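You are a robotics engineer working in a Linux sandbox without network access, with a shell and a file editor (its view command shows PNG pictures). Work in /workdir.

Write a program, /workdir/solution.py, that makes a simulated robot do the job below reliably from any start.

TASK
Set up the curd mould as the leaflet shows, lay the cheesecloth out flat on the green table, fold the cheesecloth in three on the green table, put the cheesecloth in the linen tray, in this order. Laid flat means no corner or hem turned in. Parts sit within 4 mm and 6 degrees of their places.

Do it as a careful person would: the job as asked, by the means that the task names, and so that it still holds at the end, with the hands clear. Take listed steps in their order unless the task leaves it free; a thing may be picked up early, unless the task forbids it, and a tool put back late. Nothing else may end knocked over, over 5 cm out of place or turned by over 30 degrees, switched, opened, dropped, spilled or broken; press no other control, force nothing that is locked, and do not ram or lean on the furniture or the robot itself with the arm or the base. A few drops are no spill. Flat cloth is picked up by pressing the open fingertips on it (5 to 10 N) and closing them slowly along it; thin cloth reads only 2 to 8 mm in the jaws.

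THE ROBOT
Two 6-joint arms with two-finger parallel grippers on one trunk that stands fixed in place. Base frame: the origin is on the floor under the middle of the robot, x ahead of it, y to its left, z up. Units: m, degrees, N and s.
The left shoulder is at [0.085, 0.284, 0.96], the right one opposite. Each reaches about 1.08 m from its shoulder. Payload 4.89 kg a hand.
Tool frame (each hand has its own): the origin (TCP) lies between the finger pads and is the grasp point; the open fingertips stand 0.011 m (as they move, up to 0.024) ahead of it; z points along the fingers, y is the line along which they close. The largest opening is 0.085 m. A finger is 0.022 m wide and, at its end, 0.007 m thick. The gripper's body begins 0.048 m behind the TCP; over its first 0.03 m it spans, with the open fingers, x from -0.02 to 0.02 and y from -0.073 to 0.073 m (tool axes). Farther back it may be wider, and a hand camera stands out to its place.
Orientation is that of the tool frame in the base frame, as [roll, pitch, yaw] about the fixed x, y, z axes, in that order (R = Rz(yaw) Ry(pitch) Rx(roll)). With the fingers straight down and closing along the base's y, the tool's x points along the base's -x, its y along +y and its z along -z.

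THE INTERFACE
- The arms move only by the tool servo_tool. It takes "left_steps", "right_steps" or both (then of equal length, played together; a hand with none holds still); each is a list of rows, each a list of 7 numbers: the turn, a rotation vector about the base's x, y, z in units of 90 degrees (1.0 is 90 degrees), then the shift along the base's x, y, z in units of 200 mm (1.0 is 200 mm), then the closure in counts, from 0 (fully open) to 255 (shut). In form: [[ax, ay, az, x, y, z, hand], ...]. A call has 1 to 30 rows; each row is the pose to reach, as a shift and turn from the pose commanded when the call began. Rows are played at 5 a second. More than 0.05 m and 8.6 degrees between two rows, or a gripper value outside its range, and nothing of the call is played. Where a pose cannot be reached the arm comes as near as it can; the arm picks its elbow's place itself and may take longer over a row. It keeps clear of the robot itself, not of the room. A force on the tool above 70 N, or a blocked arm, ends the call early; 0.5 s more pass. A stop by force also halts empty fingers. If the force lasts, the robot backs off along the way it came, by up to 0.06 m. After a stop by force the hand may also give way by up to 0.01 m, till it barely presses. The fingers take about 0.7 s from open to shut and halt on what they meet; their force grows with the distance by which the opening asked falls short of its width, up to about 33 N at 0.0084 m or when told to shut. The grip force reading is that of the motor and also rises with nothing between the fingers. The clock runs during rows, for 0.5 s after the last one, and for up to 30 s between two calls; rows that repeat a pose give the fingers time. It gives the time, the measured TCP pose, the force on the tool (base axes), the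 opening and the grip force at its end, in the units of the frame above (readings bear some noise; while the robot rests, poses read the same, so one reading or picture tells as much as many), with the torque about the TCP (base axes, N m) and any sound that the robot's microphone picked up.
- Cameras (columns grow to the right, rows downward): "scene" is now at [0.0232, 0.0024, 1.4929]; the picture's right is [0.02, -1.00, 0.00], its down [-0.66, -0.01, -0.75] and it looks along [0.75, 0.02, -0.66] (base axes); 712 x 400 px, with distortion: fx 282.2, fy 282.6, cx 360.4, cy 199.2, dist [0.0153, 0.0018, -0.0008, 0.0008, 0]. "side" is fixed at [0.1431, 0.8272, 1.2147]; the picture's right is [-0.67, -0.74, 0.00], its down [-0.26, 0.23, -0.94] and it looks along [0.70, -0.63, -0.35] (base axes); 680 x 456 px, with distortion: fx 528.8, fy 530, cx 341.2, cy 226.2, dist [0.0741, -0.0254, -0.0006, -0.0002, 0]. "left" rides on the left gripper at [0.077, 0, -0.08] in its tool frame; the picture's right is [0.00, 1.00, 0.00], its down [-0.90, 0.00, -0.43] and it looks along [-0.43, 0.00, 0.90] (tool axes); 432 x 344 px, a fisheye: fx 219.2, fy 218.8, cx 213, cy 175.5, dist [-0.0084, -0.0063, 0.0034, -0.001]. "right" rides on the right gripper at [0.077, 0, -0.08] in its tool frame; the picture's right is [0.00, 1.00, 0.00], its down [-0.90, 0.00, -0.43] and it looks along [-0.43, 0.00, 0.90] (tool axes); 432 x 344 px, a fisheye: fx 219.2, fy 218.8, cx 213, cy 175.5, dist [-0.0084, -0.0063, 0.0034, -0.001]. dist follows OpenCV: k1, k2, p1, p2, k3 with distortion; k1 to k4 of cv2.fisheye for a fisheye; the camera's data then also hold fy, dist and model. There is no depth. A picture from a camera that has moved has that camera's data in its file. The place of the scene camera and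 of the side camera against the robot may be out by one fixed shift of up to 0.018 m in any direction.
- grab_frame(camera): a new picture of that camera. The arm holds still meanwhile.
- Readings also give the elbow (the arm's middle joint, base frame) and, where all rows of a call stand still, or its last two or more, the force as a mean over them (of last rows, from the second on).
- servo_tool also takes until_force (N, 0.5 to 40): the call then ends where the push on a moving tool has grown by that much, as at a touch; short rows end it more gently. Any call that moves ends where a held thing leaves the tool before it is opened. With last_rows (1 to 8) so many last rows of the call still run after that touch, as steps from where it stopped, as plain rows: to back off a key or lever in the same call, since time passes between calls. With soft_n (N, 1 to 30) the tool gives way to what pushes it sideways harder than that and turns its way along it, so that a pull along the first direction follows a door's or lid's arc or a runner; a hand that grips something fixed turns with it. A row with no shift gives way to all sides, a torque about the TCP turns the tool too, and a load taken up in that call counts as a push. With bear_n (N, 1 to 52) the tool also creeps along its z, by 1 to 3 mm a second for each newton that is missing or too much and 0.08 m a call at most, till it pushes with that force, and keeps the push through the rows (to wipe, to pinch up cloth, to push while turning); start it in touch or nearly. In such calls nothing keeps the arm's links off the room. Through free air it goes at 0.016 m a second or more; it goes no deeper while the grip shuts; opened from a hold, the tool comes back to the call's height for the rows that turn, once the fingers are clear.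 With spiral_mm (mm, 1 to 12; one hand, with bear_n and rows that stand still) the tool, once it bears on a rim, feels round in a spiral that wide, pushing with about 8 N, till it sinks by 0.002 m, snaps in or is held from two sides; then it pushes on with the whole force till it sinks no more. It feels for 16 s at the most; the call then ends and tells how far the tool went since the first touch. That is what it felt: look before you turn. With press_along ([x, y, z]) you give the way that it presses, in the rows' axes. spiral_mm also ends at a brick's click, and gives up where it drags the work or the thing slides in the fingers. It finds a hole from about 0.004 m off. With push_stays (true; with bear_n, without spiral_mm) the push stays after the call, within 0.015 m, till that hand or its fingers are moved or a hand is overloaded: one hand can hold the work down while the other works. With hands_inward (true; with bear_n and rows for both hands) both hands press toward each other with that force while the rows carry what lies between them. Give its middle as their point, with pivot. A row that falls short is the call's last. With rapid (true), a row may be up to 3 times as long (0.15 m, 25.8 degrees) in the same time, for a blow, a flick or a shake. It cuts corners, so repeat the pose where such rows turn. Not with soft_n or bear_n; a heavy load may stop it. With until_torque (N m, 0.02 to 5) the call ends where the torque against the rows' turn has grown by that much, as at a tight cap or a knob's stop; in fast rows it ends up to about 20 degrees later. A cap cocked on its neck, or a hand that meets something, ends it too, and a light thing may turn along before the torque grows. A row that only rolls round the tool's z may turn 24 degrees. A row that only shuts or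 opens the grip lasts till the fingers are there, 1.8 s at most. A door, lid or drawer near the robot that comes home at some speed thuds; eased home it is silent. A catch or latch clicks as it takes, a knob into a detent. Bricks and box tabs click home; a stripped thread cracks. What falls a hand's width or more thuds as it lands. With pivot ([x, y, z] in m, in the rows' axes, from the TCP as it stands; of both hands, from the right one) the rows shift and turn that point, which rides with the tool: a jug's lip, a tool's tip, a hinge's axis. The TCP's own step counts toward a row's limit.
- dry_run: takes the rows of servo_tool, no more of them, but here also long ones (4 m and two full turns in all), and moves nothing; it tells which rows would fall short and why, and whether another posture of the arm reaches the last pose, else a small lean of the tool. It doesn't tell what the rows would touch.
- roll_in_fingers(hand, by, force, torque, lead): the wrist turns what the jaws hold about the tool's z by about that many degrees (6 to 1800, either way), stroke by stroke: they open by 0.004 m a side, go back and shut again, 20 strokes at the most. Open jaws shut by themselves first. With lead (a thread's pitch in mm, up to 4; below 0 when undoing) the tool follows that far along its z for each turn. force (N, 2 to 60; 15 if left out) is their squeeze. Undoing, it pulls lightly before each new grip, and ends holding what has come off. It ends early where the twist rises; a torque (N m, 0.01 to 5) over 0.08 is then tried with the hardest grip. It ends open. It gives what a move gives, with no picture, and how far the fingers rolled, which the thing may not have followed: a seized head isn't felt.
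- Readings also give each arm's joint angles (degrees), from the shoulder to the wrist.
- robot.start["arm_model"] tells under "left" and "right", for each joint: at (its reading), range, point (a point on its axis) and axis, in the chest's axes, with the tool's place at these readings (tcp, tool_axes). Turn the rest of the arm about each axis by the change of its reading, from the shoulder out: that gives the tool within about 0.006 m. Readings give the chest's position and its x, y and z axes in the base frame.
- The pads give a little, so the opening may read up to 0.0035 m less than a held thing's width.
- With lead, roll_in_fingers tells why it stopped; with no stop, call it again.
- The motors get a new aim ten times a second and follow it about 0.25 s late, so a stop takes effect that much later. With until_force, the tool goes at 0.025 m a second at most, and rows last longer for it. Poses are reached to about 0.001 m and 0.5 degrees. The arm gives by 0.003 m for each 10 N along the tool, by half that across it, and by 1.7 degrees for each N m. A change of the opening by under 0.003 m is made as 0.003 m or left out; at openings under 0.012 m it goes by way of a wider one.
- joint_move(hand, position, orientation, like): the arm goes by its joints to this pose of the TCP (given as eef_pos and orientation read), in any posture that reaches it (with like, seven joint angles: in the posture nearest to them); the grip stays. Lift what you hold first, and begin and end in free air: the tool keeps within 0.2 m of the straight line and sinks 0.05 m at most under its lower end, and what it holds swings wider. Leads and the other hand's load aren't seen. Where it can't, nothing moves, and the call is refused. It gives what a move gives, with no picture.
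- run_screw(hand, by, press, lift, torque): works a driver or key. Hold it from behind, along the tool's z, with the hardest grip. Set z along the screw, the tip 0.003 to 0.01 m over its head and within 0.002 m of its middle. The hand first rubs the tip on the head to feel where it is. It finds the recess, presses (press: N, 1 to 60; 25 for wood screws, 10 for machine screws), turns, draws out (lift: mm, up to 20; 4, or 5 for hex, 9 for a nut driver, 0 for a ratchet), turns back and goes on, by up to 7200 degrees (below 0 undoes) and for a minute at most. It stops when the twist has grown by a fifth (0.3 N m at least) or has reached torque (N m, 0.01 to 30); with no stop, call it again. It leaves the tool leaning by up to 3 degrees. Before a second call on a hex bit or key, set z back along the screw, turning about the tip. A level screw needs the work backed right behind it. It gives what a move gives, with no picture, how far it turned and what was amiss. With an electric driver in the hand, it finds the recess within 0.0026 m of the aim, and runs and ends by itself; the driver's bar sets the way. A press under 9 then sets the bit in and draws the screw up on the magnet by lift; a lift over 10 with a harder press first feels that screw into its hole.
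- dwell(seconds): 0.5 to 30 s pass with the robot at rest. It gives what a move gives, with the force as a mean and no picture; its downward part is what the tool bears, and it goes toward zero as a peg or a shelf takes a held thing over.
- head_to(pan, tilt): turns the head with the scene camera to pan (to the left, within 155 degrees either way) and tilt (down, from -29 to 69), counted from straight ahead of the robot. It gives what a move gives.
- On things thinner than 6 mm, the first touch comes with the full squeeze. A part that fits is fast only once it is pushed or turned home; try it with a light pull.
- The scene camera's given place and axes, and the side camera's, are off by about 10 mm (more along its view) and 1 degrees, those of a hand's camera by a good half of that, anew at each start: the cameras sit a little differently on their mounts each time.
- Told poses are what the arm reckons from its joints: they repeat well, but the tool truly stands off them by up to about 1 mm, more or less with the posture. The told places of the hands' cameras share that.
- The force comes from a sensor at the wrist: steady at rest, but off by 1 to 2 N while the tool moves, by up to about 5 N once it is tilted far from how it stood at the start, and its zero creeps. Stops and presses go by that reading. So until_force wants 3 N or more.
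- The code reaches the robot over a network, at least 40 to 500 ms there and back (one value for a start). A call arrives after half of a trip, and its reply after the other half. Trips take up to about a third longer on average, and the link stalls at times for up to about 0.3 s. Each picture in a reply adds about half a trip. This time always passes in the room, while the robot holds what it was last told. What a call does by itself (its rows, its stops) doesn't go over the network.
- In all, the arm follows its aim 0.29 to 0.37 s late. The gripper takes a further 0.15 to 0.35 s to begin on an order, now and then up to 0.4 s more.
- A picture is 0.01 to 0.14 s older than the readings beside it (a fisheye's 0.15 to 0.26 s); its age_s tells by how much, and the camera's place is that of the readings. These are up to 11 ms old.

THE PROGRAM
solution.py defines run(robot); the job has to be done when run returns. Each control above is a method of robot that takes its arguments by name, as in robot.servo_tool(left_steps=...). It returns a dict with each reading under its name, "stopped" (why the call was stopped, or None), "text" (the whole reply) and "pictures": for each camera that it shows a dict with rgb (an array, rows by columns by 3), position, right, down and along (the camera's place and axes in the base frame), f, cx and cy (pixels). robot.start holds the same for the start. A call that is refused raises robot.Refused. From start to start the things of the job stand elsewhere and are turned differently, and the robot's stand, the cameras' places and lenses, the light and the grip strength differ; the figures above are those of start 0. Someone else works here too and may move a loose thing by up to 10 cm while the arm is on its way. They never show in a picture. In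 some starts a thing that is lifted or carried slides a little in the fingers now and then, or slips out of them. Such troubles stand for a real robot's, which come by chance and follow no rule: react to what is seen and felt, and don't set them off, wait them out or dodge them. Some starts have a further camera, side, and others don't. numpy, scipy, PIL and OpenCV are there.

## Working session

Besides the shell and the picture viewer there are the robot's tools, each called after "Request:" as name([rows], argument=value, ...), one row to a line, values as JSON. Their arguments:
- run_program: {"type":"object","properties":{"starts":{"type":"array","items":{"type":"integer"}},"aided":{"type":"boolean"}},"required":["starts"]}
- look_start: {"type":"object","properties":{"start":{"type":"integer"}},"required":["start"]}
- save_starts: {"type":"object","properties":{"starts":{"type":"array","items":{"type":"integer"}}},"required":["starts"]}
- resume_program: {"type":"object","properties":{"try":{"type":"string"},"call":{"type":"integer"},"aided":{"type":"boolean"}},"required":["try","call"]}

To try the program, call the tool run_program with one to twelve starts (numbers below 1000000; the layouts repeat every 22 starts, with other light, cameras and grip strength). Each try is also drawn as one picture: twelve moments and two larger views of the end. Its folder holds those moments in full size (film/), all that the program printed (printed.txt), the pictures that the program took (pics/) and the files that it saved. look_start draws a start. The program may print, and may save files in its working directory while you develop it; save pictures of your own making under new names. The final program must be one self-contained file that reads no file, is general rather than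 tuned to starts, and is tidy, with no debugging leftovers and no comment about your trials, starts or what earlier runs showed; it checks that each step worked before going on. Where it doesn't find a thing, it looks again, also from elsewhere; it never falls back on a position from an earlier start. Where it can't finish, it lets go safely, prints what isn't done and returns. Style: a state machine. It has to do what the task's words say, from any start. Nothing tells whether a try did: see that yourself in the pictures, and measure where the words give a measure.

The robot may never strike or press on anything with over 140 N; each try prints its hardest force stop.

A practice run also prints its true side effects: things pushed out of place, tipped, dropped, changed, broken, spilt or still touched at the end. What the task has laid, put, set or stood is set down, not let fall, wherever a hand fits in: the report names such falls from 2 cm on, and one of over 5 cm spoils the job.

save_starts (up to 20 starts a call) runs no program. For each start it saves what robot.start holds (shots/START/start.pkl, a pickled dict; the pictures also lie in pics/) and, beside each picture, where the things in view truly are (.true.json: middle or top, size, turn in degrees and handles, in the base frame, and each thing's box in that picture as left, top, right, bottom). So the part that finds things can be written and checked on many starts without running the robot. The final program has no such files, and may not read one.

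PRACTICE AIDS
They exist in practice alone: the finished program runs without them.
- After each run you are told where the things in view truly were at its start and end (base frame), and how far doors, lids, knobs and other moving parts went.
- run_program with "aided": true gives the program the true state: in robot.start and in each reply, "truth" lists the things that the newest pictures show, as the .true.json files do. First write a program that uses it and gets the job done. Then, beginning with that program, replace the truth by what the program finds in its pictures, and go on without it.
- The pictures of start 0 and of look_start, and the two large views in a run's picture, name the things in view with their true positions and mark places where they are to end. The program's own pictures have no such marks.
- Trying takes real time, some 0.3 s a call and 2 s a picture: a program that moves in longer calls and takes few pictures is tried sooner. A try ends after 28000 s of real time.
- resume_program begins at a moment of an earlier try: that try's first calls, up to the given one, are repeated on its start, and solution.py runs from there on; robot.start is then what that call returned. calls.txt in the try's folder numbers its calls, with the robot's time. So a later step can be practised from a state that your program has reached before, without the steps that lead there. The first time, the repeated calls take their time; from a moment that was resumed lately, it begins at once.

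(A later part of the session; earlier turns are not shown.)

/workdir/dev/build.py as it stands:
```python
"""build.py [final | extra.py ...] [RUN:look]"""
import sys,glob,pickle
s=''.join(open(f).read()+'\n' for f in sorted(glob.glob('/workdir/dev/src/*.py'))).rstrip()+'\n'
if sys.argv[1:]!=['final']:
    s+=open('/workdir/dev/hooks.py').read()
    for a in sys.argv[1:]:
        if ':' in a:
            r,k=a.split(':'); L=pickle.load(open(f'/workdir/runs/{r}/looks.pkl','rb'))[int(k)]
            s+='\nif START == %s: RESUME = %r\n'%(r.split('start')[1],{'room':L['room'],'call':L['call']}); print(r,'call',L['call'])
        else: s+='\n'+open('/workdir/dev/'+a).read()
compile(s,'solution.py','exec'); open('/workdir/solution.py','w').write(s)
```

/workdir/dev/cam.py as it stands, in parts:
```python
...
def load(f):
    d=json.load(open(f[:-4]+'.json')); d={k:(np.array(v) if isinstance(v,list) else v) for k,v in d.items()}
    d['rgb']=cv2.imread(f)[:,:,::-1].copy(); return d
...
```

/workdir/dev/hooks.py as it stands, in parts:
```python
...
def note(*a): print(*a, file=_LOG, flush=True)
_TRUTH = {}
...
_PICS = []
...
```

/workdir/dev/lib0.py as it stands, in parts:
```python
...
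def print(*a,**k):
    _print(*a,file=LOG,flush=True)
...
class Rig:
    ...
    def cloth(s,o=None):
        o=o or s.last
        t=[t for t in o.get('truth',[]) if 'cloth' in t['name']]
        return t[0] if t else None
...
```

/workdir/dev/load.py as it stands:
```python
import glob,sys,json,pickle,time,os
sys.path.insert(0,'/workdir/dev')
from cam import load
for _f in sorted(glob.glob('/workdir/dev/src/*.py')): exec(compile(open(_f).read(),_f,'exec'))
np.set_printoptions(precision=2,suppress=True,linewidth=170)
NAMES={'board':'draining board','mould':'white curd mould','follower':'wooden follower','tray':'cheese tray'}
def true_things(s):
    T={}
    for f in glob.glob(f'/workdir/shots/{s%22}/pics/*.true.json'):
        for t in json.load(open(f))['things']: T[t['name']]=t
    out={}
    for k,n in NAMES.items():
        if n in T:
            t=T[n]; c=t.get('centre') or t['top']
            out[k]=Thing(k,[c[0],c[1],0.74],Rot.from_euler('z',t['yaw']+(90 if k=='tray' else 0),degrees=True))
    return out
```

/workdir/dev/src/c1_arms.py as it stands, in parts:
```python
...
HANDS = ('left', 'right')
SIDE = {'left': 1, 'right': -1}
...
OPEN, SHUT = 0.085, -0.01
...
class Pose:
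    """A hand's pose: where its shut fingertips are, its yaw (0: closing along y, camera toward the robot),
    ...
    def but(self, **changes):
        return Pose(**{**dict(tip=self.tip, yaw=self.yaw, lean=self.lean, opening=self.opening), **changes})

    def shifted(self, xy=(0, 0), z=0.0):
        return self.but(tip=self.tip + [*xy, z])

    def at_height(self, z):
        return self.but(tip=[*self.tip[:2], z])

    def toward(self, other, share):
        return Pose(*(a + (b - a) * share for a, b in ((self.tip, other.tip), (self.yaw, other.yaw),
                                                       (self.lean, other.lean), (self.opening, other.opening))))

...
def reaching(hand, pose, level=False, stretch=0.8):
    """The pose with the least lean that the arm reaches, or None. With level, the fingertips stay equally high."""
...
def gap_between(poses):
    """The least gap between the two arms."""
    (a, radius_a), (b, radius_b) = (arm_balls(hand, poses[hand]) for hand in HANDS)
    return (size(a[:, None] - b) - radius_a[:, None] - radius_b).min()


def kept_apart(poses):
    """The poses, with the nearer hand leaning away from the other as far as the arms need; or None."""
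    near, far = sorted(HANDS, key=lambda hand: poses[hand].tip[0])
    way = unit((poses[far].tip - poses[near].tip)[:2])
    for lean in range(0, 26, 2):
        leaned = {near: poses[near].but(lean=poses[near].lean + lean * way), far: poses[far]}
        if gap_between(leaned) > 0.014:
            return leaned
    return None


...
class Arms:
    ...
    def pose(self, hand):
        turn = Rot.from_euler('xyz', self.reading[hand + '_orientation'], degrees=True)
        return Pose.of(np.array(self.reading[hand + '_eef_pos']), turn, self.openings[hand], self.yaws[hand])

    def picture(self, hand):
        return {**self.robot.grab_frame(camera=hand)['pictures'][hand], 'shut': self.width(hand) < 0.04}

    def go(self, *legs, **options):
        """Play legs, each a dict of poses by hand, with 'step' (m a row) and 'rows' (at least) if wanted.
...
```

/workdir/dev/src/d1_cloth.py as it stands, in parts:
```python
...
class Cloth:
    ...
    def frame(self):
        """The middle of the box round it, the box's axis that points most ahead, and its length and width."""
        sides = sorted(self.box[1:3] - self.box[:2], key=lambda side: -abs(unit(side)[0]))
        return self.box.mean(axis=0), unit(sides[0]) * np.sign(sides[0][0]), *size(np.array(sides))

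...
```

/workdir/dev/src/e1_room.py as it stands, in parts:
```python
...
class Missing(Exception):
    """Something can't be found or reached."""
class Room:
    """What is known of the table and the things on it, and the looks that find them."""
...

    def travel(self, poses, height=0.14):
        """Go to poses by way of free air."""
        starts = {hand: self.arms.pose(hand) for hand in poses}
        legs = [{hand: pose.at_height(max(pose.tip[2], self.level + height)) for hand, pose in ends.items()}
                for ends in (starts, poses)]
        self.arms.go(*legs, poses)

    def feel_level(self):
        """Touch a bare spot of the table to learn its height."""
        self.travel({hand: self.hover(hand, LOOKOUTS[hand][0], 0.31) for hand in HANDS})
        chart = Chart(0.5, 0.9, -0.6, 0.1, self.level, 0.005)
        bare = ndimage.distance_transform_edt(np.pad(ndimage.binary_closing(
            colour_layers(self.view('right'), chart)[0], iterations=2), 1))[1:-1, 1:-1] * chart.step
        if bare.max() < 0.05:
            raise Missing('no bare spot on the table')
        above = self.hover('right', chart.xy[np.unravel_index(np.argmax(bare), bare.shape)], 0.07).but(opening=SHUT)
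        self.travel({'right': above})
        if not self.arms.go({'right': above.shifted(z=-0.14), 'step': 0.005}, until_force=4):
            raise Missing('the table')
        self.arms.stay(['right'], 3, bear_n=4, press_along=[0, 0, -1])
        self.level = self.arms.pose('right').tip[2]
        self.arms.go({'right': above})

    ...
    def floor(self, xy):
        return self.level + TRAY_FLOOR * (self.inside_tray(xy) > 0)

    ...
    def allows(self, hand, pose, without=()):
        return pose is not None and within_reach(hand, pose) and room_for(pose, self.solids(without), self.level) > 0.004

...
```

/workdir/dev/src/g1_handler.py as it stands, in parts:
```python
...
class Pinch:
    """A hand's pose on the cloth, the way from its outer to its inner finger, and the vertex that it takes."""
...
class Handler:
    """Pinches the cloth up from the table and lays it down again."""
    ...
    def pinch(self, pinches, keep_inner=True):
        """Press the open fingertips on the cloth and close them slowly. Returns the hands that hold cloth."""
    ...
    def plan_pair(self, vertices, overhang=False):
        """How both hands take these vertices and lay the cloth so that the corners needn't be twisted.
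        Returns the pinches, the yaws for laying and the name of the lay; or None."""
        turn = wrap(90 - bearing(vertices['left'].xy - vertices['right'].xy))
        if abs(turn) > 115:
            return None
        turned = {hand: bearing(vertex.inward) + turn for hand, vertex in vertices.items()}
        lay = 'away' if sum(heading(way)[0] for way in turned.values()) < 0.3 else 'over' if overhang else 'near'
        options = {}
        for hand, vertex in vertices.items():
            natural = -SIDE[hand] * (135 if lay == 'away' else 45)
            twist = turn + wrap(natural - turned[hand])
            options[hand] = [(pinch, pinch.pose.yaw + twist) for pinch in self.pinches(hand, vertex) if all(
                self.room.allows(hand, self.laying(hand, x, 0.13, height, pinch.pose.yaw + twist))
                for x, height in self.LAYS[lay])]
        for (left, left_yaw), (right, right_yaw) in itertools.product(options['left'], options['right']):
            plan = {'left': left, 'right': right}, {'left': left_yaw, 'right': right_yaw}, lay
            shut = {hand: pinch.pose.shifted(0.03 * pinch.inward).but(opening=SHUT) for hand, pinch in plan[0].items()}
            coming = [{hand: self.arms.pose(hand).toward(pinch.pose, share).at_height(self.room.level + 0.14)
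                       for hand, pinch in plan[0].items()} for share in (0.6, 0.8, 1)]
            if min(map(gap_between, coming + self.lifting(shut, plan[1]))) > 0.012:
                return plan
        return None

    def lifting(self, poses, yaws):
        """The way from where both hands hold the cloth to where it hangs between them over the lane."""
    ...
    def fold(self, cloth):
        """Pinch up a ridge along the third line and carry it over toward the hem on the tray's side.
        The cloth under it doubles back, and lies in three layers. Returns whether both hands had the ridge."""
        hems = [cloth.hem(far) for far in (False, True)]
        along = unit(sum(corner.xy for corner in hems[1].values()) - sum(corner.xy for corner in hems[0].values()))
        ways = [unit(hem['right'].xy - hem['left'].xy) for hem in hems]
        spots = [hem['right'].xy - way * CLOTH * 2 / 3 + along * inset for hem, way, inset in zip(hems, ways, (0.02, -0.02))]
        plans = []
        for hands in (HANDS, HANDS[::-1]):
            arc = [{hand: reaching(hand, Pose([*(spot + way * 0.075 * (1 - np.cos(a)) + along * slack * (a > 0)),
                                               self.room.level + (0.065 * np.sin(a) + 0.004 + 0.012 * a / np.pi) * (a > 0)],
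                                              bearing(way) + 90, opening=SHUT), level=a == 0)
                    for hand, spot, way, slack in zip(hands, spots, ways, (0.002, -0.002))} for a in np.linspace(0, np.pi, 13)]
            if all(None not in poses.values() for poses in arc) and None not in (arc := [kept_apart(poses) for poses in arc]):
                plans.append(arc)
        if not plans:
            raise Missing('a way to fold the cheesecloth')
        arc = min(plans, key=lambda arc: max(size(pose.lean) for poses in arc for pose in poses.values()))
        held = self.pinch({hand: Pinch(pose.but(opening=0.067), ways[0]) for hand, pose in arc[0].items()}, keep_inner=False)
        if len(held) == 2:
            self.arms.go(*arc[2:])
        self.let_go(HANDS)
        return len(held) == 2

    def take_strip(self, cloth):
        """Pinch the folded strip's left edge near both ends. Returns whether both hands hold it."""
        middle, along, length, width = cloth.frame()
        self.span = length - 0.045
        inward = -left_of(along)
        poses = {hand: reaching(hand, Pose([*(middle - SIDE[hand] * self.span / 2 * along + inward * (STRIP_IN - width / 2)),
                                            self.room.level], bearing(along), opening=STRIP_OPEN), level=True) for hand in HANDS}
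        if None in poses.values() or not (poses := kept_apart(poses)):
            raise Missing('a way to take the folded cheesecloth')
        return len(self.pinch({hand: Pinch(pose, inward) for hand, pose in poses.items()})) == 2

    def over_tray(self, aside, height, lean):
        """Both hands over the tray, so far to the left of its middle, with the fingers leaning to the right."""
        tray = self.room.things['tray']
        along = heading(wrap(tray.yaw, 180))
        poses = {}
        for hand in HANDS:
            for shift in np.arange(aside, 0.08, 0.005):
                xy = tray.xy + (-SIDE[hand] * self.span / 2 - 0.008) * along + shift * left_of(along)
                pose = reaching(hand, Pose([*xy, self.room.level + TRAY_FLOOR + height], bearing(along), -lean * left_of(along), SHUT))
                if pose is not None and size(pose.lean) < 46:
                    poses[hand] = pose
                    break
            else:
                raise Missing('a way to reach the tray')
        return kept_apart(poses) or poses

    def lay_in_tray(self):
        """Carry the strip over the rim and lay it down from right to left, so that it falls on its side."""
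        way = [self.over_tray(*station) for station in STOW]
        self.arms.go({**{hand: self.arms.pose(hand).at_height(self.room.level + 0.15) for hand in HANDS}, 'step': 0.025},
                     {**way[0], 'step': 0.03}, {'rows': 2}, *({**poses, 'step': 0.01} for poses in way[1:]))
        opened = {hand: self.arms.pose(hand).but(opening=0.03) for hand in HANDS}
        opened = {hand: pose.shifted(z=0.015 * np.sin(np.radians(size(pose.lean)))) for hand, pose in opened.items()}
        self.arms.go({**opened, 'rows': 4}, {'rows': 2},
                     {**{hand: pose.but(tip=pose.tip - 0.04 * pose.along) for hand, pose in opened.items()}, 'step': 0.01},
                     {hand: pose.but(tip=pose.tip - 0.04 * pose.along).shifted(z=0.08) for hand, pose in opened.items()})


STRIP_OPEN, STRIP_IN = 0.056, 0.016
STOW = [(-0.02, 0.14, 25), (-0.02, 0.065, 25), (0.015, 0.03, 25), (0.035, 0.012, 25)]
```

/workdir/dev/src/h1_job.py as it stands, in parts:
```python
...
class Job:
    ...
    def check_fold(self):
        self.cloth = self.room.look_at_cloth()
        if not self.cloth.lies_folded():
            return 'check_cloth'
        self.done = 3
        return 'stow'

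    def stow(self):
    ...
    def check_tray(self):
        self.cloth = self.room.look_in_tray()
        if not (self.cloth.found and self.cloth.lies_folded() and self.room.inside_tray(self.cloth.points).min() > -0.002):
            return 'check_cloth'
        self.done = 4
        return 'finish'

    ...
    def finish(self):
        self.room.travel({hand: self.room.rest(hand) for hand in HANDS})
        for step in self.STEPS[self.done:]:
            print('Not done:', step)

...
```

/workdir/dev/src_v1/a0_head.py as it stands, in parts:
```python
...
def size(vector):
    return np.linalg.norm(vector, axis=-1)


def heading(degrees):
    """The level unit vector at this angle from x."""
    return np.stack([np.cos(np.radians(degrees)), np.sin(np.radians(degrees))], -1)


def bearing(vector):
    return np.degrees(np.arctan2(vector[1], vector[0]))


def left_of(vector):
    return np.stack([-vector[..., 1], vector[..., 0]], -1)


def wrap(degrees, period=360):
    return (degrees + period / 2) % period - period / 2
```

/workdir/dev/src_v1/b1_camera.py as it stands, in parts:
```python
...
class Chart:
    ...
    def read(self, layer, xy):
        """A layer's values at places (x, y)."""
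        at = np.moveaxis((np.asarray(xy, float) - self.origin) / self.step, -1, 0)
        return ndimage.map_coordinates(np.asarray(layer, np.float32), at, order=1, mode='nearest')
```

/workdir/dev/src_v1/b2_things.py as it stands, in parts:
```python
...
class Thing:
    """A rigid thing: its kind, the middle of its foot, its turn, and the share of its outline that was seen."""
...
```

View /workdir/v/a.png

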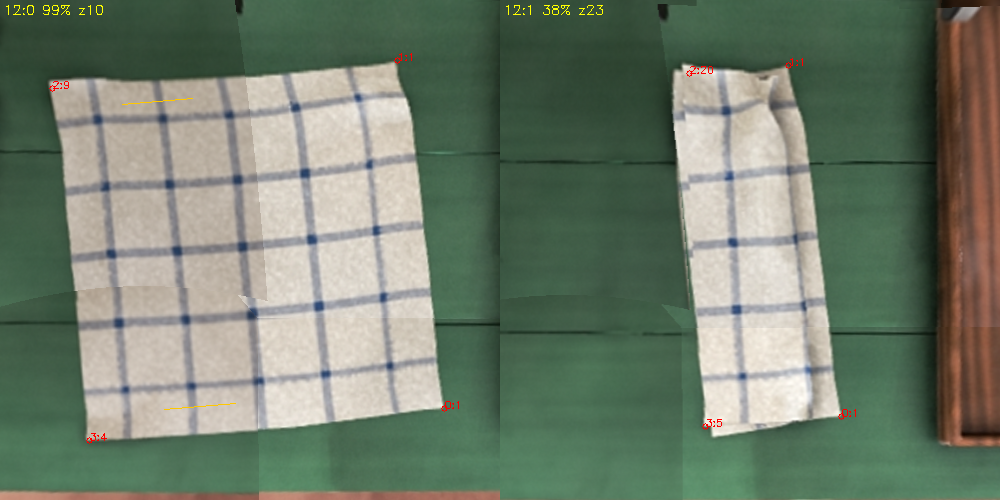

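```bash
cd /workdir; cat > dev/ed.py <<'E'
def sub(f,a,b,n=1):
    s=open('/workdir/dev/src/'+f).read(); assert s.count(a)>=1,(f,a); open('/workdir/dev/src/'+f,'w').write(s.replace(a,b,n))
def cut(f,a,b,new):
    s=open('/workdir/dev/src/'+f).read(); i=s.index(a); j=s.index(b,i) if b else len(s); open('/workdir/dev/src/'+f,'w').write(s[:i]+new+s[j:])
E
python - <<'E'
exec(open('dev/ed.py').read())
cut('e1_room.py',"    def travel(self","    def feel_level",'''    def route(self, poses, height=0.14):
        """The legs to poses by way of free air: straight, or along x and y in turn where the arms would meet."""
        starts, ends = ({hand: pose.at_height(max(pose.tip[2], self.level + height)) for hand, pose in both.items()}
                        for both in ({hand: self.arms.pose(hand) for hand in poses}, poses))
        if len(poses) == 1:
            return [starts, ends, poses]
        bends = [{hand: pose.but(tip=np.where(kept, starts[hand].tip, pose.tip)) for hand, pose in ends.items()}
                 for kept in ([0, 0, 0], [0, 1, 0], [1, 0, 0])]
        return max(([starts, bend, ends, poses] for bend in bends), key=lambda legs: min(gap_along(legs), 0.02))

    def travel(self, poses, height=0.14):
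        self.arms.go(*self.route(poses, height))

''')
sub('c1_arms.py','''def kept_apart(''','''def gap_along(legs):
    """The least gap between the two arms on their way through these poses."""
    return min(gap_between({hand: a[hand].toward(b[hand], share) for hand in HANDS})
               for a, b in zip(legs, legs[1:]) for share in (0.2, 0.4, 0.6, 0.8, 1))


def kept_apart(''')
cut('g1_handler.py',"            coming = [","                return plan","""            coming = self.room.route({hand: pinch.pose for hand, pinch in plan[0].items()})
            if min(gap_along(coming), *map(gap_between, self.lifting(shut, plan[1]))) > 0.012:
""")
sub('g1_handler.py',"way * 0.075 *","way * 0.08 *")
E
cat > dev/x5.py <<'E'
def main(job):
    job.done = 3
    job.check_fold(); job.stow(); job.check_tray(); job.finish()
E
python dev/build.py x5.py 030_start12:1; grep -n "servo" runs/030_start12/calls.txt | tail -6; tail -2 runs/030_start12/calls.txt
```

```text
030_start12 call 115
105:105 201.9 s servo_tool
106:106 205.6 s servo_tool
107:107 208.5 s servo_tool
110:110 211.7 s servo_tool
113:113 214.7 s servo_tool
116:116 217.8 s servo_tool
115 215.4 s grab_frame
116 217.8 s servo_tool
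```

Request:
resume_program(try="030_start12", call=115, aided=true)

```text
start 12: the program ran to its end; ended at 270 s after 27 calls; force stops 0; side effects: none; picture: runs/031_start12/film.png
truly, at the start (base frame, m): draining board middle [0.868, 0.191, 0.753], turned 169.0 degrees; white curd mould middle [0.681, 0.229, 0.769], turned -74.0 degrees; wooden follower middle [0.771, 0.368, 0.762], turned -155.0 degrees; cheesecloth middle [0.822, -0.112, 0.758], its own corners [[0.761, -0.142, 0.741], [0.81, -0.218, 0.741], [0.831, -0.026, 0.761], [0.809, -0.027, 0.741]], 22% lying open; green table top [0.875, -0.1, 0.74], turned -90.0 degrees; cheese tray top [0.825, -0.45, 0.746], turned -90.0 degrees
truly, at the end (base frame, m): draining board middle [0.868, 0.191, 0.753], turned 169.0 degrees; white curd mould middle [0.867, 0.191, 0.787], turned -72.0 degrees; wooden follower middle [0.868, 0.192, 0.818], turned -154.0 degrees; cheesecloth middle [0.812, -0.44, 0.749], its own corners [[0.657, -0.432, 0.747], [0.962, -0.433, 0.747], [0.971, -0.397, 0.753], [0.673, -0.385, 0.763]], 32% lying open; green table top [0.875, -0.1, 0.74], turned -90.0 degrees; cheese tray top [0.825, -0.45, 0.746], turned -90.0 degrees; linen tray middle [0.825, -0.45, 0.755], turned -90.0 degrees
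37 [+ +] S 32(105x324) | done 4 real 329
```

```bash
cd /workdir; cat runs/031_start12/log.txt | cut -c1-330; python dev/looks.py 031_start12: 500 2
```

```text
== check_fold
#116 t=218 r=115 n7  L [0.885, -0.001, 0.9337] F[0.6, 0.7, 1.1] w0.0853 g0 R [0.8899, -0.224, 0.934] F[-0.6, 0.3, 0.4] w0.0853 g0 
#119 t=221 r=121 n8  L [0.7107, -0.0038, 0.9346] F[0.7, 0.8, 1.1] w0.0853 g0 R [0.7096, -0.2234, 0.9343] F[0.2, 0.0, 0.1] w0.0847 g0 
#122 t=225 r=127 n7  L [0.7795, -0.0039, 1.0537] F[1.0, -0.1, 0.6] w0.0853 g0 R [0.7802, -0.2238, 1.0541] F[0.1, -0.3, 0.2] w0.0853 g0 
   LOOK 0 147_left.png area 0.37 [0.328 0.122] fill 0.91 flat False folded True (0.38, 0.763, [[0.651, -0.259, 0.741], [0.96, -0.212, 0.741], [0.953, -0.125, 0.76], [0.642, -0.139, 0.745]]) c2(0.95,-0.12 h14 a87 l0.26) c1(0.95,-0.21 h6 a93 l0.36) c0(0.65,-0.26 h0 a87 l0.32) c3(0.63,-0.14 h0 a90 l0.22)
== stow
   refit 155_right.png tray err [0.4 3.2 0.4] tilt 0.0/0 seen 0.95
#125 t=229 r=135 n12  L [0.6555, -0.1509, 0.8344] F[0.5, 0.6, 0.9] w0.0561 g0 R [0.9347, -0.1184, 0.8341] F[0.3, 0.2, 0.5] w0.0558 g0 
#126 t=230 r=138 n3  L [0.6559, -0.151, 0.7762] F[0.5, 0.3, 1.8] w0.0561 g0 R [0.9348, -0.1185, 0.776] F[-0.3, -0.1, 0.7] w0.0558 g0 
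#127 t=232 r=145 n5 bear_n L [0.6558, -0.1512, 0.7701] F[1.1, 0.7, 1.4] w0.0561 g0 R [0.9349, -0.1184, 0.7632] F[-0.5, 1.0, 2.8] w0.0561 g0 
#128 t=234 r=155 n5 bear_n L [0.6553, -0.1512, 0.7637] F[0.3, 0.5, 1.4] w0.0561 g0 R [0.9352, -0.1186, 0.7626] F[-1.1, 0.3, 6.5] w0.0564 g2 
#129 t=236 r=166 n5 bear_n L [0.6556, -0.1516, 0.7617] F[0.6, 0.7, 5.5] w0.0564 g1 R [0.9352, -0.1188, 0.7625] F[-1.0, 0.2, 6.8] w0.0564 g2 
#130 t=239 r=188 n10 bear_n L [0.6601, -0.1785, 0.7666] F[1.4, 2.7, 6.6] w0.0071 g5 R [0.9375, -0.1451, 0.7673] F[-1.5, 2.2, 7.6] w0.0068 g4 
#131 t=242 r=205 n4  L [0.6587, -0.1789, 0.7883] F[1.3, 0.6, 0.4] w0.0024 g27 R [0.9379, -0.1464, 0.7882] F[-0.2, -0.4, -0.2] w0.0024 g27 
   PINCH ['left', 'right'] left [ 0.655 -0.151] yaw 7 lean 0  right [ 0.936 -0.118] yaw 7 lean 4 
#132 t=248 r=266 n30  L [0.6709, -0.4217, 0.8079] F[0.4, 2.6, 1.3] w0.0024 g26 R [0.9576, -0.4371, 0.812] F[-1.8, 0.8, -0.3] w0.0024 g28 
#133 t=250 r=280 n5  L [0.672, -0.3995, 0.7775] F[0.2, 1.7, 1.8] w0.0024 g27 R [0.9571, -0.4038, 0.7798] F[-1.2, 0.4, -0.3] w0.0024 g28 
#134 t=254 r=298 n13  L [0.6667, -0.3759, 0.8974] F[1.0, 1.7, 0.8] w0.0309 g0 R [0.9563, -0.3866, 0.9017] F[-1.3, 0.9, -1.2] w0.0313 g0 
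== check_tray
#135 t=259 r=307 n21  L [0.5594, 0.3988, 1.0447] F[0.6, -0.1, 1.4] w0.0853 g0 
#136 t=261 r=311 n6  R [0.9247, -0.4086, 0.945] F[-0.5, -0.2, 0.2] w0.0847 g0 
#138 t=264 r=317 n7  R [0.7443, -0.4883, 0.9434] F[-0.4, 0.1, -0.2] w0.0847 g0 
#140 t=266 r=323 n6  R [0.8239, -0.448, 1.0542] F[-0.6, -0.2, 0.5] w0.0847 g0 
   LOOK 1 170_right.png area 0.32 [0.106 0.325] fill 0.92 flat False folded True (0.32, 0.767, [[0.657, -0.432, 0.747], [0.962, -0.433, 0.747], [0.971, -0.397, 0.753], [0.673, -0.385, 0.763]]) c2(0.97,-0.39 h0 a94 l0.74) (0.97,-0.49 h0 a93 l0.31) (0.65,-0.47 h16 a80 l0.13)
== finish
#142 t=270 r=329 n10  L [0.5597, 0.3993, 1.0444] F[1.3, 0.8, 1.6] w0.0853 g0 R [0.5603, -0.4004, 1.0441] F[-0.7, 0.2, 0.3] w0.0847 g0 
SUM 37 [+ +] S 32(105x324)
```

View /workdir/v/a.png

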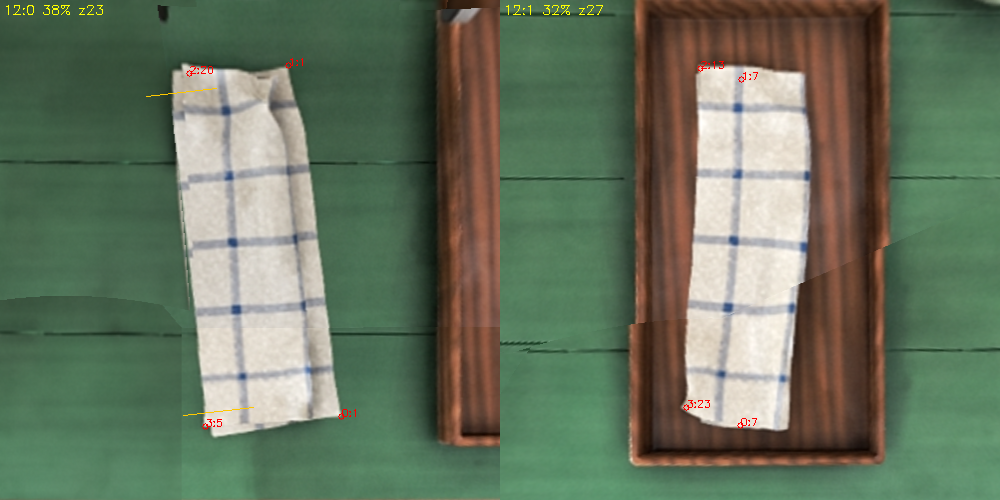

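View /workdir/runs/031_start12/film.png

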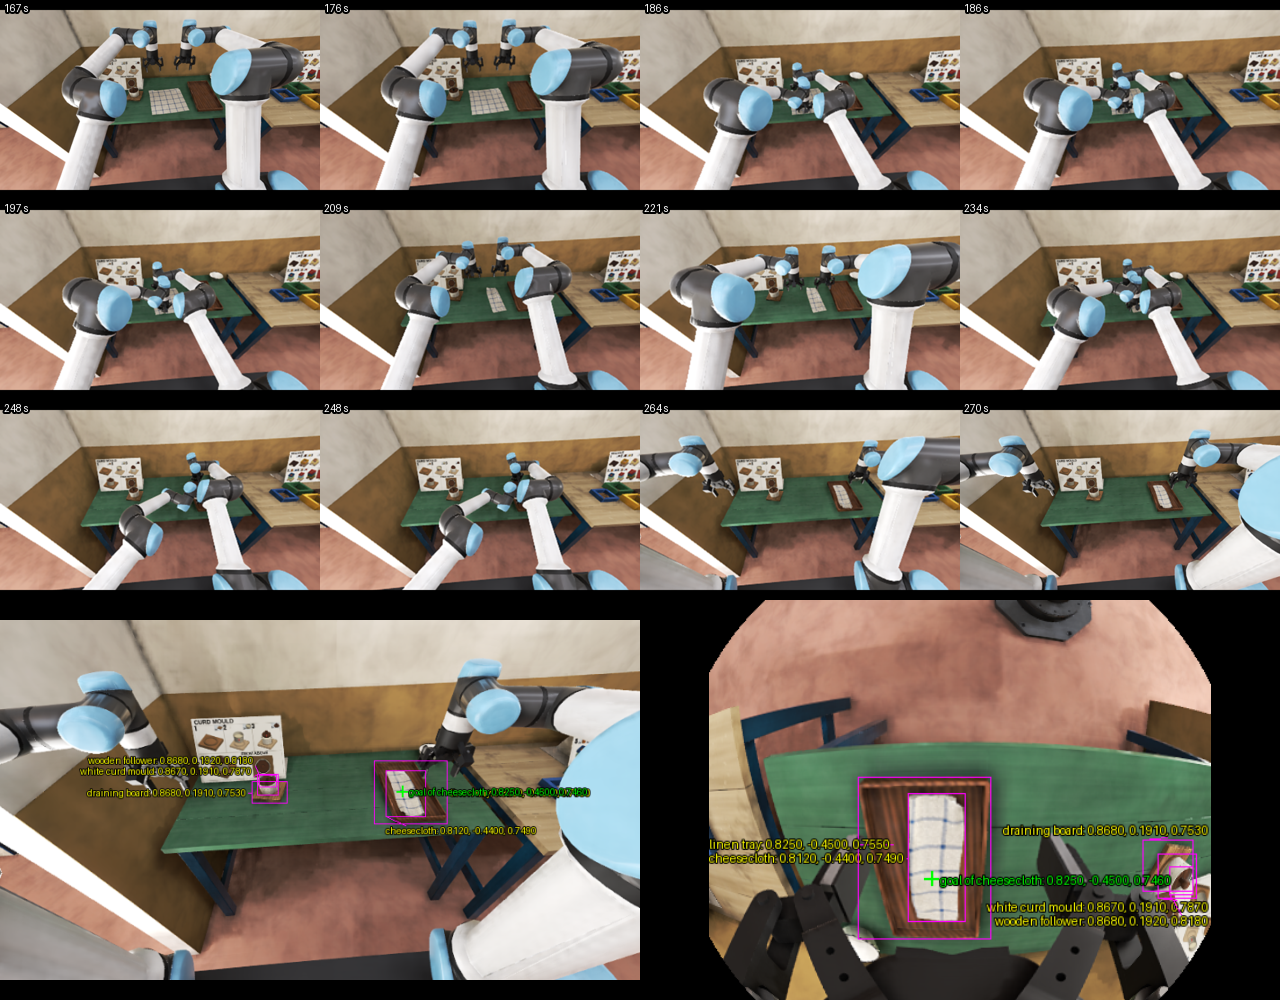

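```bash
cd /workdir; cat > dev/x5.py <<'E'
def lay(self):
    way = [self.over_tray(*s) for s in ST]
    snap = lambda: (self.arms.picture('left'), self.arms.picture('right'), note('   SNAP', _PICS[-2:], _TRUTH['cheesecloth']['own_corners']))
    self.arms.go({**{hand: self.arms.pose(hand).at_height(self.room.level + 0.15) for hand in HANDS}, 'step': 0.025}, {**way[0], 'step': 0.03}, {'rows': 2})
    snap()
    for w in way[1:]:
        self.arms.go({**w, 'step': 0.012}); snap()
    opened = {hand: self.arms.pose(hand).but(opening=0.03) for hand in HANDS}
    opened = {hand: pose.shifted(z=0.015 * np.sin(np.radians(size(pose.lean)))) for hand, pose in opened.items()}
    self.arms.go({**opened, 'rows': 4}, {'rows': 2},
                 {**{hand: pose.but(tip=pose.tip - 0.04 * pose.along) for hand, pose in opened.items()}, 'step': 0.01},
                 {hand: pose.but(tip=pose.tip - 0.04 * pose.along).shifted(z=0.08) for hand, pose in opened.items()})
ST = [(0.015, 0.14, 25), (0.015, 0.10, 25), (0.045, 0.075, 25), (0.078, 0.055, 25), (0.11, 0.045, 25), (0.04, 0.012, 25)]
Handler.lay_in_tray = lay
def main(job):
    job.done = 3
    job.check_fold(); job.stow(); job.check_tray(); job.finish()
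E
sed -i 's/np.arange(aside, 0.08, 0.005)/np.arange(aside, 0.12, 0.005)/' dev/src/g1_handler.py; python dev/build.py x5.py 030_start12:1
```

```text
030_start12 call 115
```

Request:
resume_program(try="030_start12", call=115, aided=true)

```text
start 12: the program ran to its end; ended at 279 s after 43 calls; force stops 0; side effects: none; picture: runs/032_start12/film.png
truly, at the start (base frame, m): draining board middle [0.868, 0.191, 0.753], turned 169.0 degrees; white curd mould middle [0.681, 0.229, 0.769], turned -74.0 degrees; wooden follower middle [0.771, 0.368, 0.762], turned -155.0 degrees; cheesecloth middle [0.822, -0.112, 0.758], its own corners [[0.761, -0.142, 0.741], [0.81, -0.218, 0.741], [0.831, -0.026, 0.761], [0.809, -0.027, 0.741]], 22% lying open; green table top [0.875, -0.1, 0.74], turned -90.0 degrees; cheese tray top [0.825, -0.45, 0.746], turned -90.0 degrees
truly, at the end (base frame, m): draining board middle [0.868, 0.191, 0.753], turned 169.0 degrees; white curd mould middle [0.867, 0.191, 0.787], turned -72.0 degrees; wooden follower middle [0.868, 0.192, 0.818], turned -154.0 degrees; cheesecloth middle [0.812, -0.405, 0.757], its own corners [[0.66, -0.437, 0.747], [0.954, -0.437, 0.748], [0.971, -0.42, 0.781], [0.666, -0.381, 0.773]], 22% lying open; green table top [0.875, -0.1, 0.74], turned -90.0 degrees; cheese tray top [0.825, -0.45, 0.746], turned -90.0 degrees; linen tray middle [0.825, -0.45, 0.755], turned -90.0 degrees
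Not done: the cheesecloth in the tray
37 [+ +] 21 | done 3 real 279
```

```bash
cd /workdir; grep -E "SNAP|^#1[3-9]" runs/032_start12/log.txt | cut -c1-230; cat > dev/snaps.py <<'E'
import sys,re,cv2,numpy as np
r=sys.argv[1]; P=[re.findall(r"'(\d+_\w+\.png)'",l) for l in open(f'runs/{r}/log.txt') if 'SNAP' in l]
rows=[np.hstack([cv2.resize(cv2.imread(f'runs/{r}/pics/{p[k]}')[20:330,66:366],None,fx=0.8,fy=0.8) for p in P]) for k in range(len(P[0]))]
cv2.imwrite('v/b.png',np.vstack(rows))
E
python dev/snaps.py 032_start12; python dev/looks.py 032_start12:1 400 1
```

```text
#130 t=239 r=82 n10 bear_n L [0.66, -0.1778, 0.7665] F[1.3, 3.2, 7.8] w0.0027 g28 R [0.9366, -0.145, 0.7675] F[-2.3, 2.2, 6.6] w0.0068 g5 
#131 t=242 r=98 n4  L [0.6585, -0.1787, 0.7876] F[0.9, 0.7, 0.8] w0.0027 g28 R [0.9371, -0.1461, 0.7891] F[0.1, 0.3, -0.2] w0.0024 g28 
#132 t=246 r=135 n18  L [0.6702, -0.4179, 0.904] F[0.7, 2.6, 0.9] w0.0027 g27 R [0.956, -0.4233, 0.9078] F[-1.0, 0.6, -0.9] w0.0024 g28 
   SNAP ['166_left.png', '167_right.png'] [[0.66, -0.477, 0.799], [0.965, -0.425, 0.785], [0.968, -0.426, 0.903], [0.665, -0.431, 0.887]]
#135 t=248 r=151 n4  L [0.6703, -0.4177, 0.864] F[0.2, 2.2, 1.0] w0.0027 g28 R [0.957, -0.4232, 0.8679] F[-1.5, 0.4, -0.3] w0.0024 g28 
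   SNAP ['169_left.png', '170_right.png'] [[0.66, -0.471, 0.757], [0.962, -0.434, 0.747], [0.969, -0.426, 0.862], [0.665, -0.431, 0.848]]
#138 t=251 r=167 n4  L [0.6722, -0.3904, 0.8408] F[0.9, 2.9, 1.4] w0.0027 g28 R [0.957, -0.3934, 0.8429] F[-0.9, 0.5, -0.4] w0.0024 g28 
   SNAP ['172_left.png', '173_right.png'] [[0.655, -0.454, 0.747], [0.966, -0.447, 0.747], [0.969, -0.396, 0.837], [0.665, -0.402, 0.823]]
#141 t=253 r=184 n4  L [0.6738, -0.3594, 0.8223] F[0.6, 1.6, 0.9] w0.0027 g27 R [0.957, -0.36, 0.823] F[-1.3, -0.1, -0.6] w0.0024 g28 
   SNAP ['175_left.png', '176_right.png'] [[0.654, -0.442, 0.747], [0.966, -0.441, 0.748], [0.969, -0.363, 0.818], [0.665, -0.369, 0.804]]
#144 t=256 r=198 n3  L [0.6748, -0.3293, 0.812] F[0.9, 1.1, 0.6] w0.0027 g28 R [0.9564, -0.3279, 0.8128] F[-1.4, 0.4, -0.5] w0.0024 g28 
   SNAP ['179_left.png', '180_right.png'] [[0.654, -0.42, 0.747], [0.967, -0.42, 0.748], [0.968, -0.331, 0.808], [0.665, -0.337, 0.794]]
#147 t=258 r=230 n7  L [0.6725, -0.3951, 0.779] F[0.8, 2.6, 2.0] w0.0027 g27 R [0.9572, -0.3988, 0.7803] F[-0.9, 0.8, 1.2] w0.0024 g27 
   SNAP ['182_left.png', '183_right.png'] [[0.659, -0.435, 0.746], [0.951, -0.437, 0.748], [0.969, -0.402, 0.774], [0.665, -0.406, 0.761]]
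#150 t=263 r=252 n13  L [0.6673, -0.372, 0.8992] F[0.3, 1.8, 1.1] w0.0309 g0 R [0.9564, -0.3812, 0.903] F[-1.3, 0.7, -0.8] w0.0313 g0 
#151 t=268 r=259 n21  L [0.5597, 0.3996, 1.0442] F[0.7, 0.1, 1.8] w0.0853 g0 
#152 t=270 r=262 n6  R [0.9246, -0.4086, 0.9447] F[-0.5, 0.3, 0.1] w0.0847 g0 
#154 t=273 r=268 n7  R [0.7439, -0.4883, 0.9438] F[0.1, 0.1, 0.1] w0.0847 g0 
#156 t=276 r=273 n6  R [0.8243, -0.4478, 1.0538] F[-0.4, -0.4, 0.5] w0.0847 g0 
#158 t=279 r=279 n10  L [0.5598, 0.3997, 1.0444] F[1.3, 0.6, 1.3] w0.0853 g0 R [0.5606, -0.4002, 1.0441] F[-0.3, 0.5, 0.6] w0.0847 g0 
```

View /workdir/v/b.png

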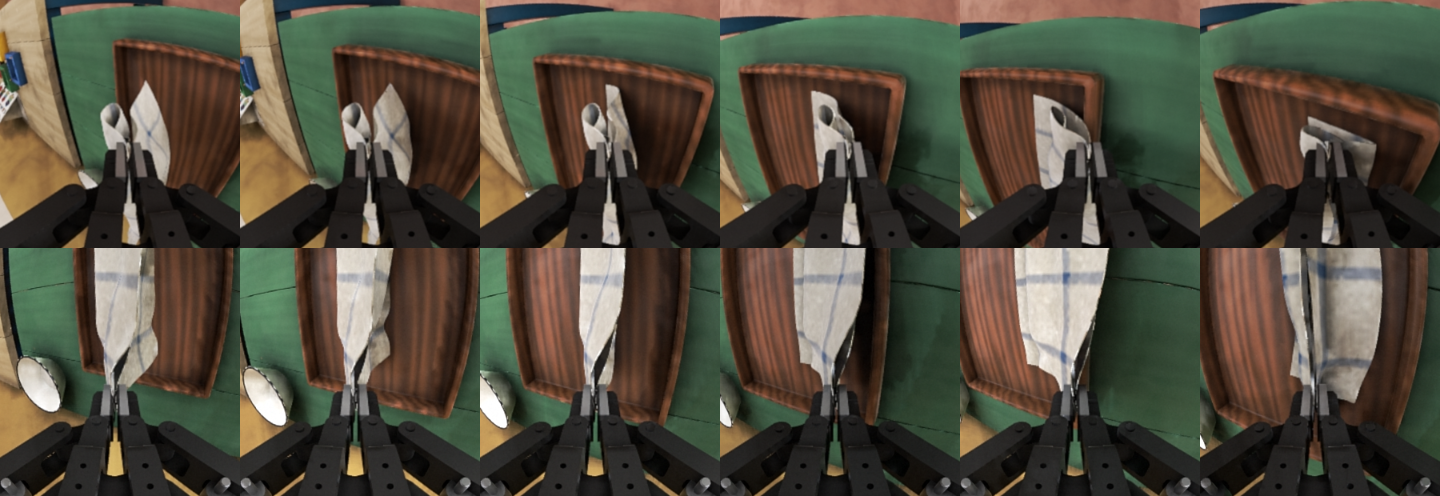

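View /workdir/v/a.png

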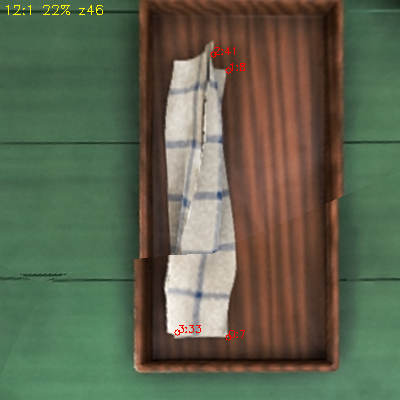

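```bash
cd /workdir; python - <<'E'
exec(open('dev/ed.py').read())
cut('g1_handler.py',"    def take_strip(self",None,'''    def take_strip(self, cloth):
        """Pinch the folded strip's left edge near both ends. Returns whether both hands hold it."""
        middle, along, length, width = cloth.frame()
        inward = -left_of(along)
        edge = middle + inward * (0.016 - width / 2)
        poses = {hand: reaching(hand, Pose([*(edge - SIDE[hand] * (length / 2 - 0.022) * along), self.room.level],
                                           bearing(along), opening=0.056), level=True) for hand in HANDS}
        if None in poses.values() or not (poses := kept_apart(poses)):
            raise Missing('a way to take the folded cheesecloth')
        return len(self.pinch({hand: Pinch(pose, inward) for hand, pose in poses.items()})) == 2

    def over_tray(self, span, aside, height):
        """Both hands over the tray, so far to the left of its middle, with the fingers leaning right; or None."""
        tray = self.room.things['tray']
        along = heading(wrap(tray.yaw, 180))
        middle = tray.xy + aside * left_of(along) - 0.01 * along
        poses = {hand: reaching(hand, Pose([*(middle - SIDE[hand] * span / 2 * along), self.room.floor(middle) + height],
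                                           bearing(along), -30 * left_of(along), SHUT)) for hand in HANDS}
        if all(self.room.allows(hand, pose) and size(pose.lean) < 57 for hand, pose in poses.items()):
            return kept_apart(poses)
        return None

    def lay_in_tray(self):
        """Carry the strip over the rim and lay it down from right to left, so that its lower edge trails."""
        span = size(self.arms.pose('left').tip - self.arms.pose('right').tip) - 0.001
        for first in np.arange(-0.055, 0.04, 0.005):
            last = min(first + 0.105, 0.068)
            way = [self.over_tray(span, first + share * (last - first), height)
                   for share, height in ((0, 0.135), (0, 0.105), (0.55, 0.068), (1, max(0.018, last - 0.04)))]
            if None not in way:
                break
        else:
            raise Missing('a way to reach the tray')
        self.arms.go({**{hand: self.arms.pose(hand).at_height(self.room.level + 0.15) for hand in HANDS}, 'step': 0.025},
                     {**way[0], 'step': 0.03}, {'rows': 2}, *({**poses, 'step': 0.012} for poses in way[1:]))
        opened = {hand: pose.but(tip=pose.tip - pose.turn.apply([0, 0.014, 0]), opening=0.028) for hand, pose in way[-1].items()}
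        drawn = {hand: pose.but(tip=pose.tip - 0.04 * pose.along) for hand, pose in opened.items()}
        self.arms.go({**opened, 'rows': 4}, {'rows': 2}, {**drawn, 'step': 0.01},
                     {hand: pose.shifted(z=0.08) for hand, pose in drawn.items()})
''')
E
cat > /tmp/t.py <<'E'
exec(open('/workdir/dev/load.py').read())
for ty in (-0.1,-0.05,0.0,0.05,0.1,0.15,0.2):
    room=Room.__new__(Room); room.level=0.74; room.leaflet=[]; room.things={'tray':Thing('tray',[0.825,ty-0.35,0.74])}; room.arms=None
    H=Handler(room); span=0.28
    for first in np.arange(-0.055, 0.04, 0.005):
        last = min(first + 0.105, 0.068)
        way = [H.over_tray(span, first + share * (last - first), height) for share, height in ((0, 0.135), (0, 0.105), (0.55, 0.068), (1, max(0.018, last - 0.04)))]
        if None not in way: break
    print(ty,first,last,[w and (w['left'].lean.round(),w['right'].lean.round(),round(gap_between(w),3)) for w in way[1::2]])
E
python /tmp/t.py; cat > dev/x5.py <<'E'
def main(job):
    job.done = 3
    job.check_fold(); job.stow(); job.check_tray(); job.finish()
E
python dev/build.py x5.py 030_start12:1
```

```text
-0.1 -0.010000000000000023 0.068 [(array([ 15., -51.]), array([  0., -30.]), np.float64(0.074)), (array([  1., -32.]), array([  2., -30.]), np.float64(0.037))]
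-0.05 -0.055 0.049999999999999996 [(array([ 14., -50.]), array([  0., -30.]), np.float64(0.072)), (array([  0., -30.]), array([  2., -30.]), np.float64(0.032))]
0.0 -0.055 0.049999999999999996 [(array([  5., -36.]), array([  2., -30.]), np.float64(0.043)), (array([  0., -30.]), array([  6., -29.]), np.float64(0.016))]
0.05 -0.055 0.049999999999999996 [(array([  0., -30.]), array([  4., -30.]), np.float64(0.023)), (array([  4., -30.]), array([ 10., -28.]), np.float64(0.017))]
0.1 -0.055 0.049999999999999996 [(array([  2., -30.]), array([  8., -29.]), np.float64(0.015)), (array([  8., -30.]), array([ 14., -27.]), np.float64(0.021))]
0.15 -0.055 0.049999999999999996 [(array([  4., -30.]), array([ 10., -28.]), np.float64(0.017)), (array([ 10., -30.]), array([ 17., -25.]), np.float64(0.018))]
0.2 -0.055 0.049999999999999996 [(array([  8., -30.]), array([ 14., -27.]), np.float64(0.021)), (array([ 14., -30.]), array([ 21., -23.]), np.float64(0.019))]
030_start12 call 115
```

Request:
resume_program(try="030_start12", call=115, aided=true)

```text
start 12: the program ran to its end; ended at 270 s after 27 calls; force stops 0; side effects: none; picture: runs/033_start12/film.png
truly, at the start (base frame, m): draining board middle [0.868, 0.191, 0.753], turned 169.0 degrees; white curd mould middle [0.681, 0.229, 0.769], turned -74.0 degrees; wooden follower middle [0.771, 0.368, 0.762], turned -155.0 degrees; cheesecloth middle [0.822, -0.112, 0.758], its own corners [[0.761, -0.142, 0.741], [0.81, -0.218, 0.741], [0.831, -0.026, 0.761], [0.809, -0.027, 0.741]], 22% lying open; green table top [0.875, -0.1, 0.74], turned -90.0 degrees; cheese tray top [0.825, -0.45, 0.746], turned -90.0 degrees
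truly, at the end (base frame, m): draining board middle [0.868, 0.191, 0.753], turned 169.0 degrees; white curd mould middle [0.867, 0.191, 0.787], turned -72.0 degrees; wooden follower middle [0.868, 0.192, 0.818], turned -154.0 degrees; cheesecloth middle [0.836, -0.405, 0.76], its own corners [[0.76, -0.314, 0.741], [0.952, -0.465, 0.747], [0.966, -0.369, 0.761], [0.68, -0.37, 0.748]], 37% lying open; green table top [0.875, -0.1, 0.74], turned -90.0 degrees; cheese tray top [0.825, -0.45, 0.746], turned -90.0 degrees; linen tray middle [0.825, -0.45, 0.755], turned -90.0 degrees
Not done: the cheesecloth in the tray
37 [+ +] S 38(176x297) | done 3 real 143
```

```bash
cd /workdir; grep -E "^#1[2-9]" runs/033_start12/log.txt | cut -c1-230;  python dev/looks.py 033_start12:1 400 1
```

```text
#122 t=225 r=14 n7  L [0.7799, -0.0038, 1.0541] F[0.3, 0.5, 0.7] w0.0853 g0 R [0.7797, -0.224, 1.0544] F[-0.4, -0.2, 0.0] w0.0853 g0 
#125 t=229 r=20 n12  L [0.655, -0.1516, 0.8341] F[1.0, 1.3, 1.3] w0.0561 g0 R [0.9352, -0.1187, 0.8352] F[-0.3, 0.7, 0.3] w0.0558 g0 
#126 t=231 r=22 n3  L [0.6538, -0.151, 0.7761] F[0.7, 0.5, 1.3] w0.0561 g0 R [0.9341, -0.1198, 0.7756] F[-0.2, 0.0, 0.1] w0.0558 g0 
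#127 t=233 r=26 n5 bear_n L [0.654, -0.151, 0.7698] F[0.9, 1.1, 1.5] w0.0561 g0 R [0.9342, -0.1196, 0.7632] F[-1.0, 0.3, 3.4] w0.0561 g0 
#128 t=235 r=31 n5 bear_n L [0.6539, -0.151, 0.7631] F[0.8, 0.8, 1.1] w0.0561 g0 R [0.9343, -0.1194, 0.7627] F[-1.4, -0.3, 7.1] w0.0564 g2 
#129 t=237 r=38 n5 bear_n L [0.6544, -0.1515, 0.7616] F[0.4, 0.6, 6.6] w0.0564 g1 R [0.9342, -0.1194, 0.7628] F[-1.6, -0.1, 6.6] w0.0564 g1 
#130 t=240 r=52 n10 bear_n L [0.6588, -0.1783, 0.7663] F[0.7, 2.6, 6.5] w0.0136 g28 R [0.9373, -0.1461, 0.7674] F[-0.2, 2.2, 6.7] w0.0065 g5 
#131 t=242 r=64 n4  L [0.6574, -0.1789, 0.7872] F[1.1, 0.7, 0.8] w0.0133 g28 R [0.9369, -0.1471, 0.7887] F[0.1, 0.1, -0.3] w0.0024 g28 
#132 t=249 r=100 n30  L [0.6717, -0.3823, 0.8103] F[0.6, 2.1, 1.6] w0.0129 g27 R [0.9556, -0.3835, 0.8113] F[-1.7, 0.6, -0.5] w0.0024 g28 
#133 t=251 r=107 n2  L [0.6722, -0.3683, 0.7949] F[0.6, 2.0, 1.5] w0.0129 g27 R [0.9544, -0.3681, 0.7947] F[-1.1, 0.9, -0.7] w0.0024 g28 
#134 t=254 r=120 n12  L [0.6718, -0.359, 0.916] F[0.4, 1.6, 1.3] w0.0299 g0 R [0.9526, -0.3608, 0.9156] F[-1.1, 0.6, -1.3] w0.0299 g0 
#135 t=259 r=126 n20  L [0.5594, 0.3999, 1.0442] F[0.7, 0.4, 1.3] w0.0847 g0 
#136 t=261 r=130 n6  R [0.9249, -0.4086, 0.9444] F[-0.6, 0.2, 0.4] w0.0853 g0 
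#138 t=264 r=134 n7  R [0.7435, -0.4882, 0.944] F[-0.1, -0.2, 0.4] w0.0853 g0 
#140 t=266 r=138 n6  R [0.8244, -0.4483, 1.0538] F[-0.4, -0.1, -0.2] w0.0853 g0 
#142 t=270 r=143 n10  L [0.5598, 0.4002, 1.0438] F[0.7, 0.5, 1.3] w0.0847 g0 R [0.5606, -0.3997, 1.0444] F[-0.9, 0.0, 0.1] w0.0853 g0 
```

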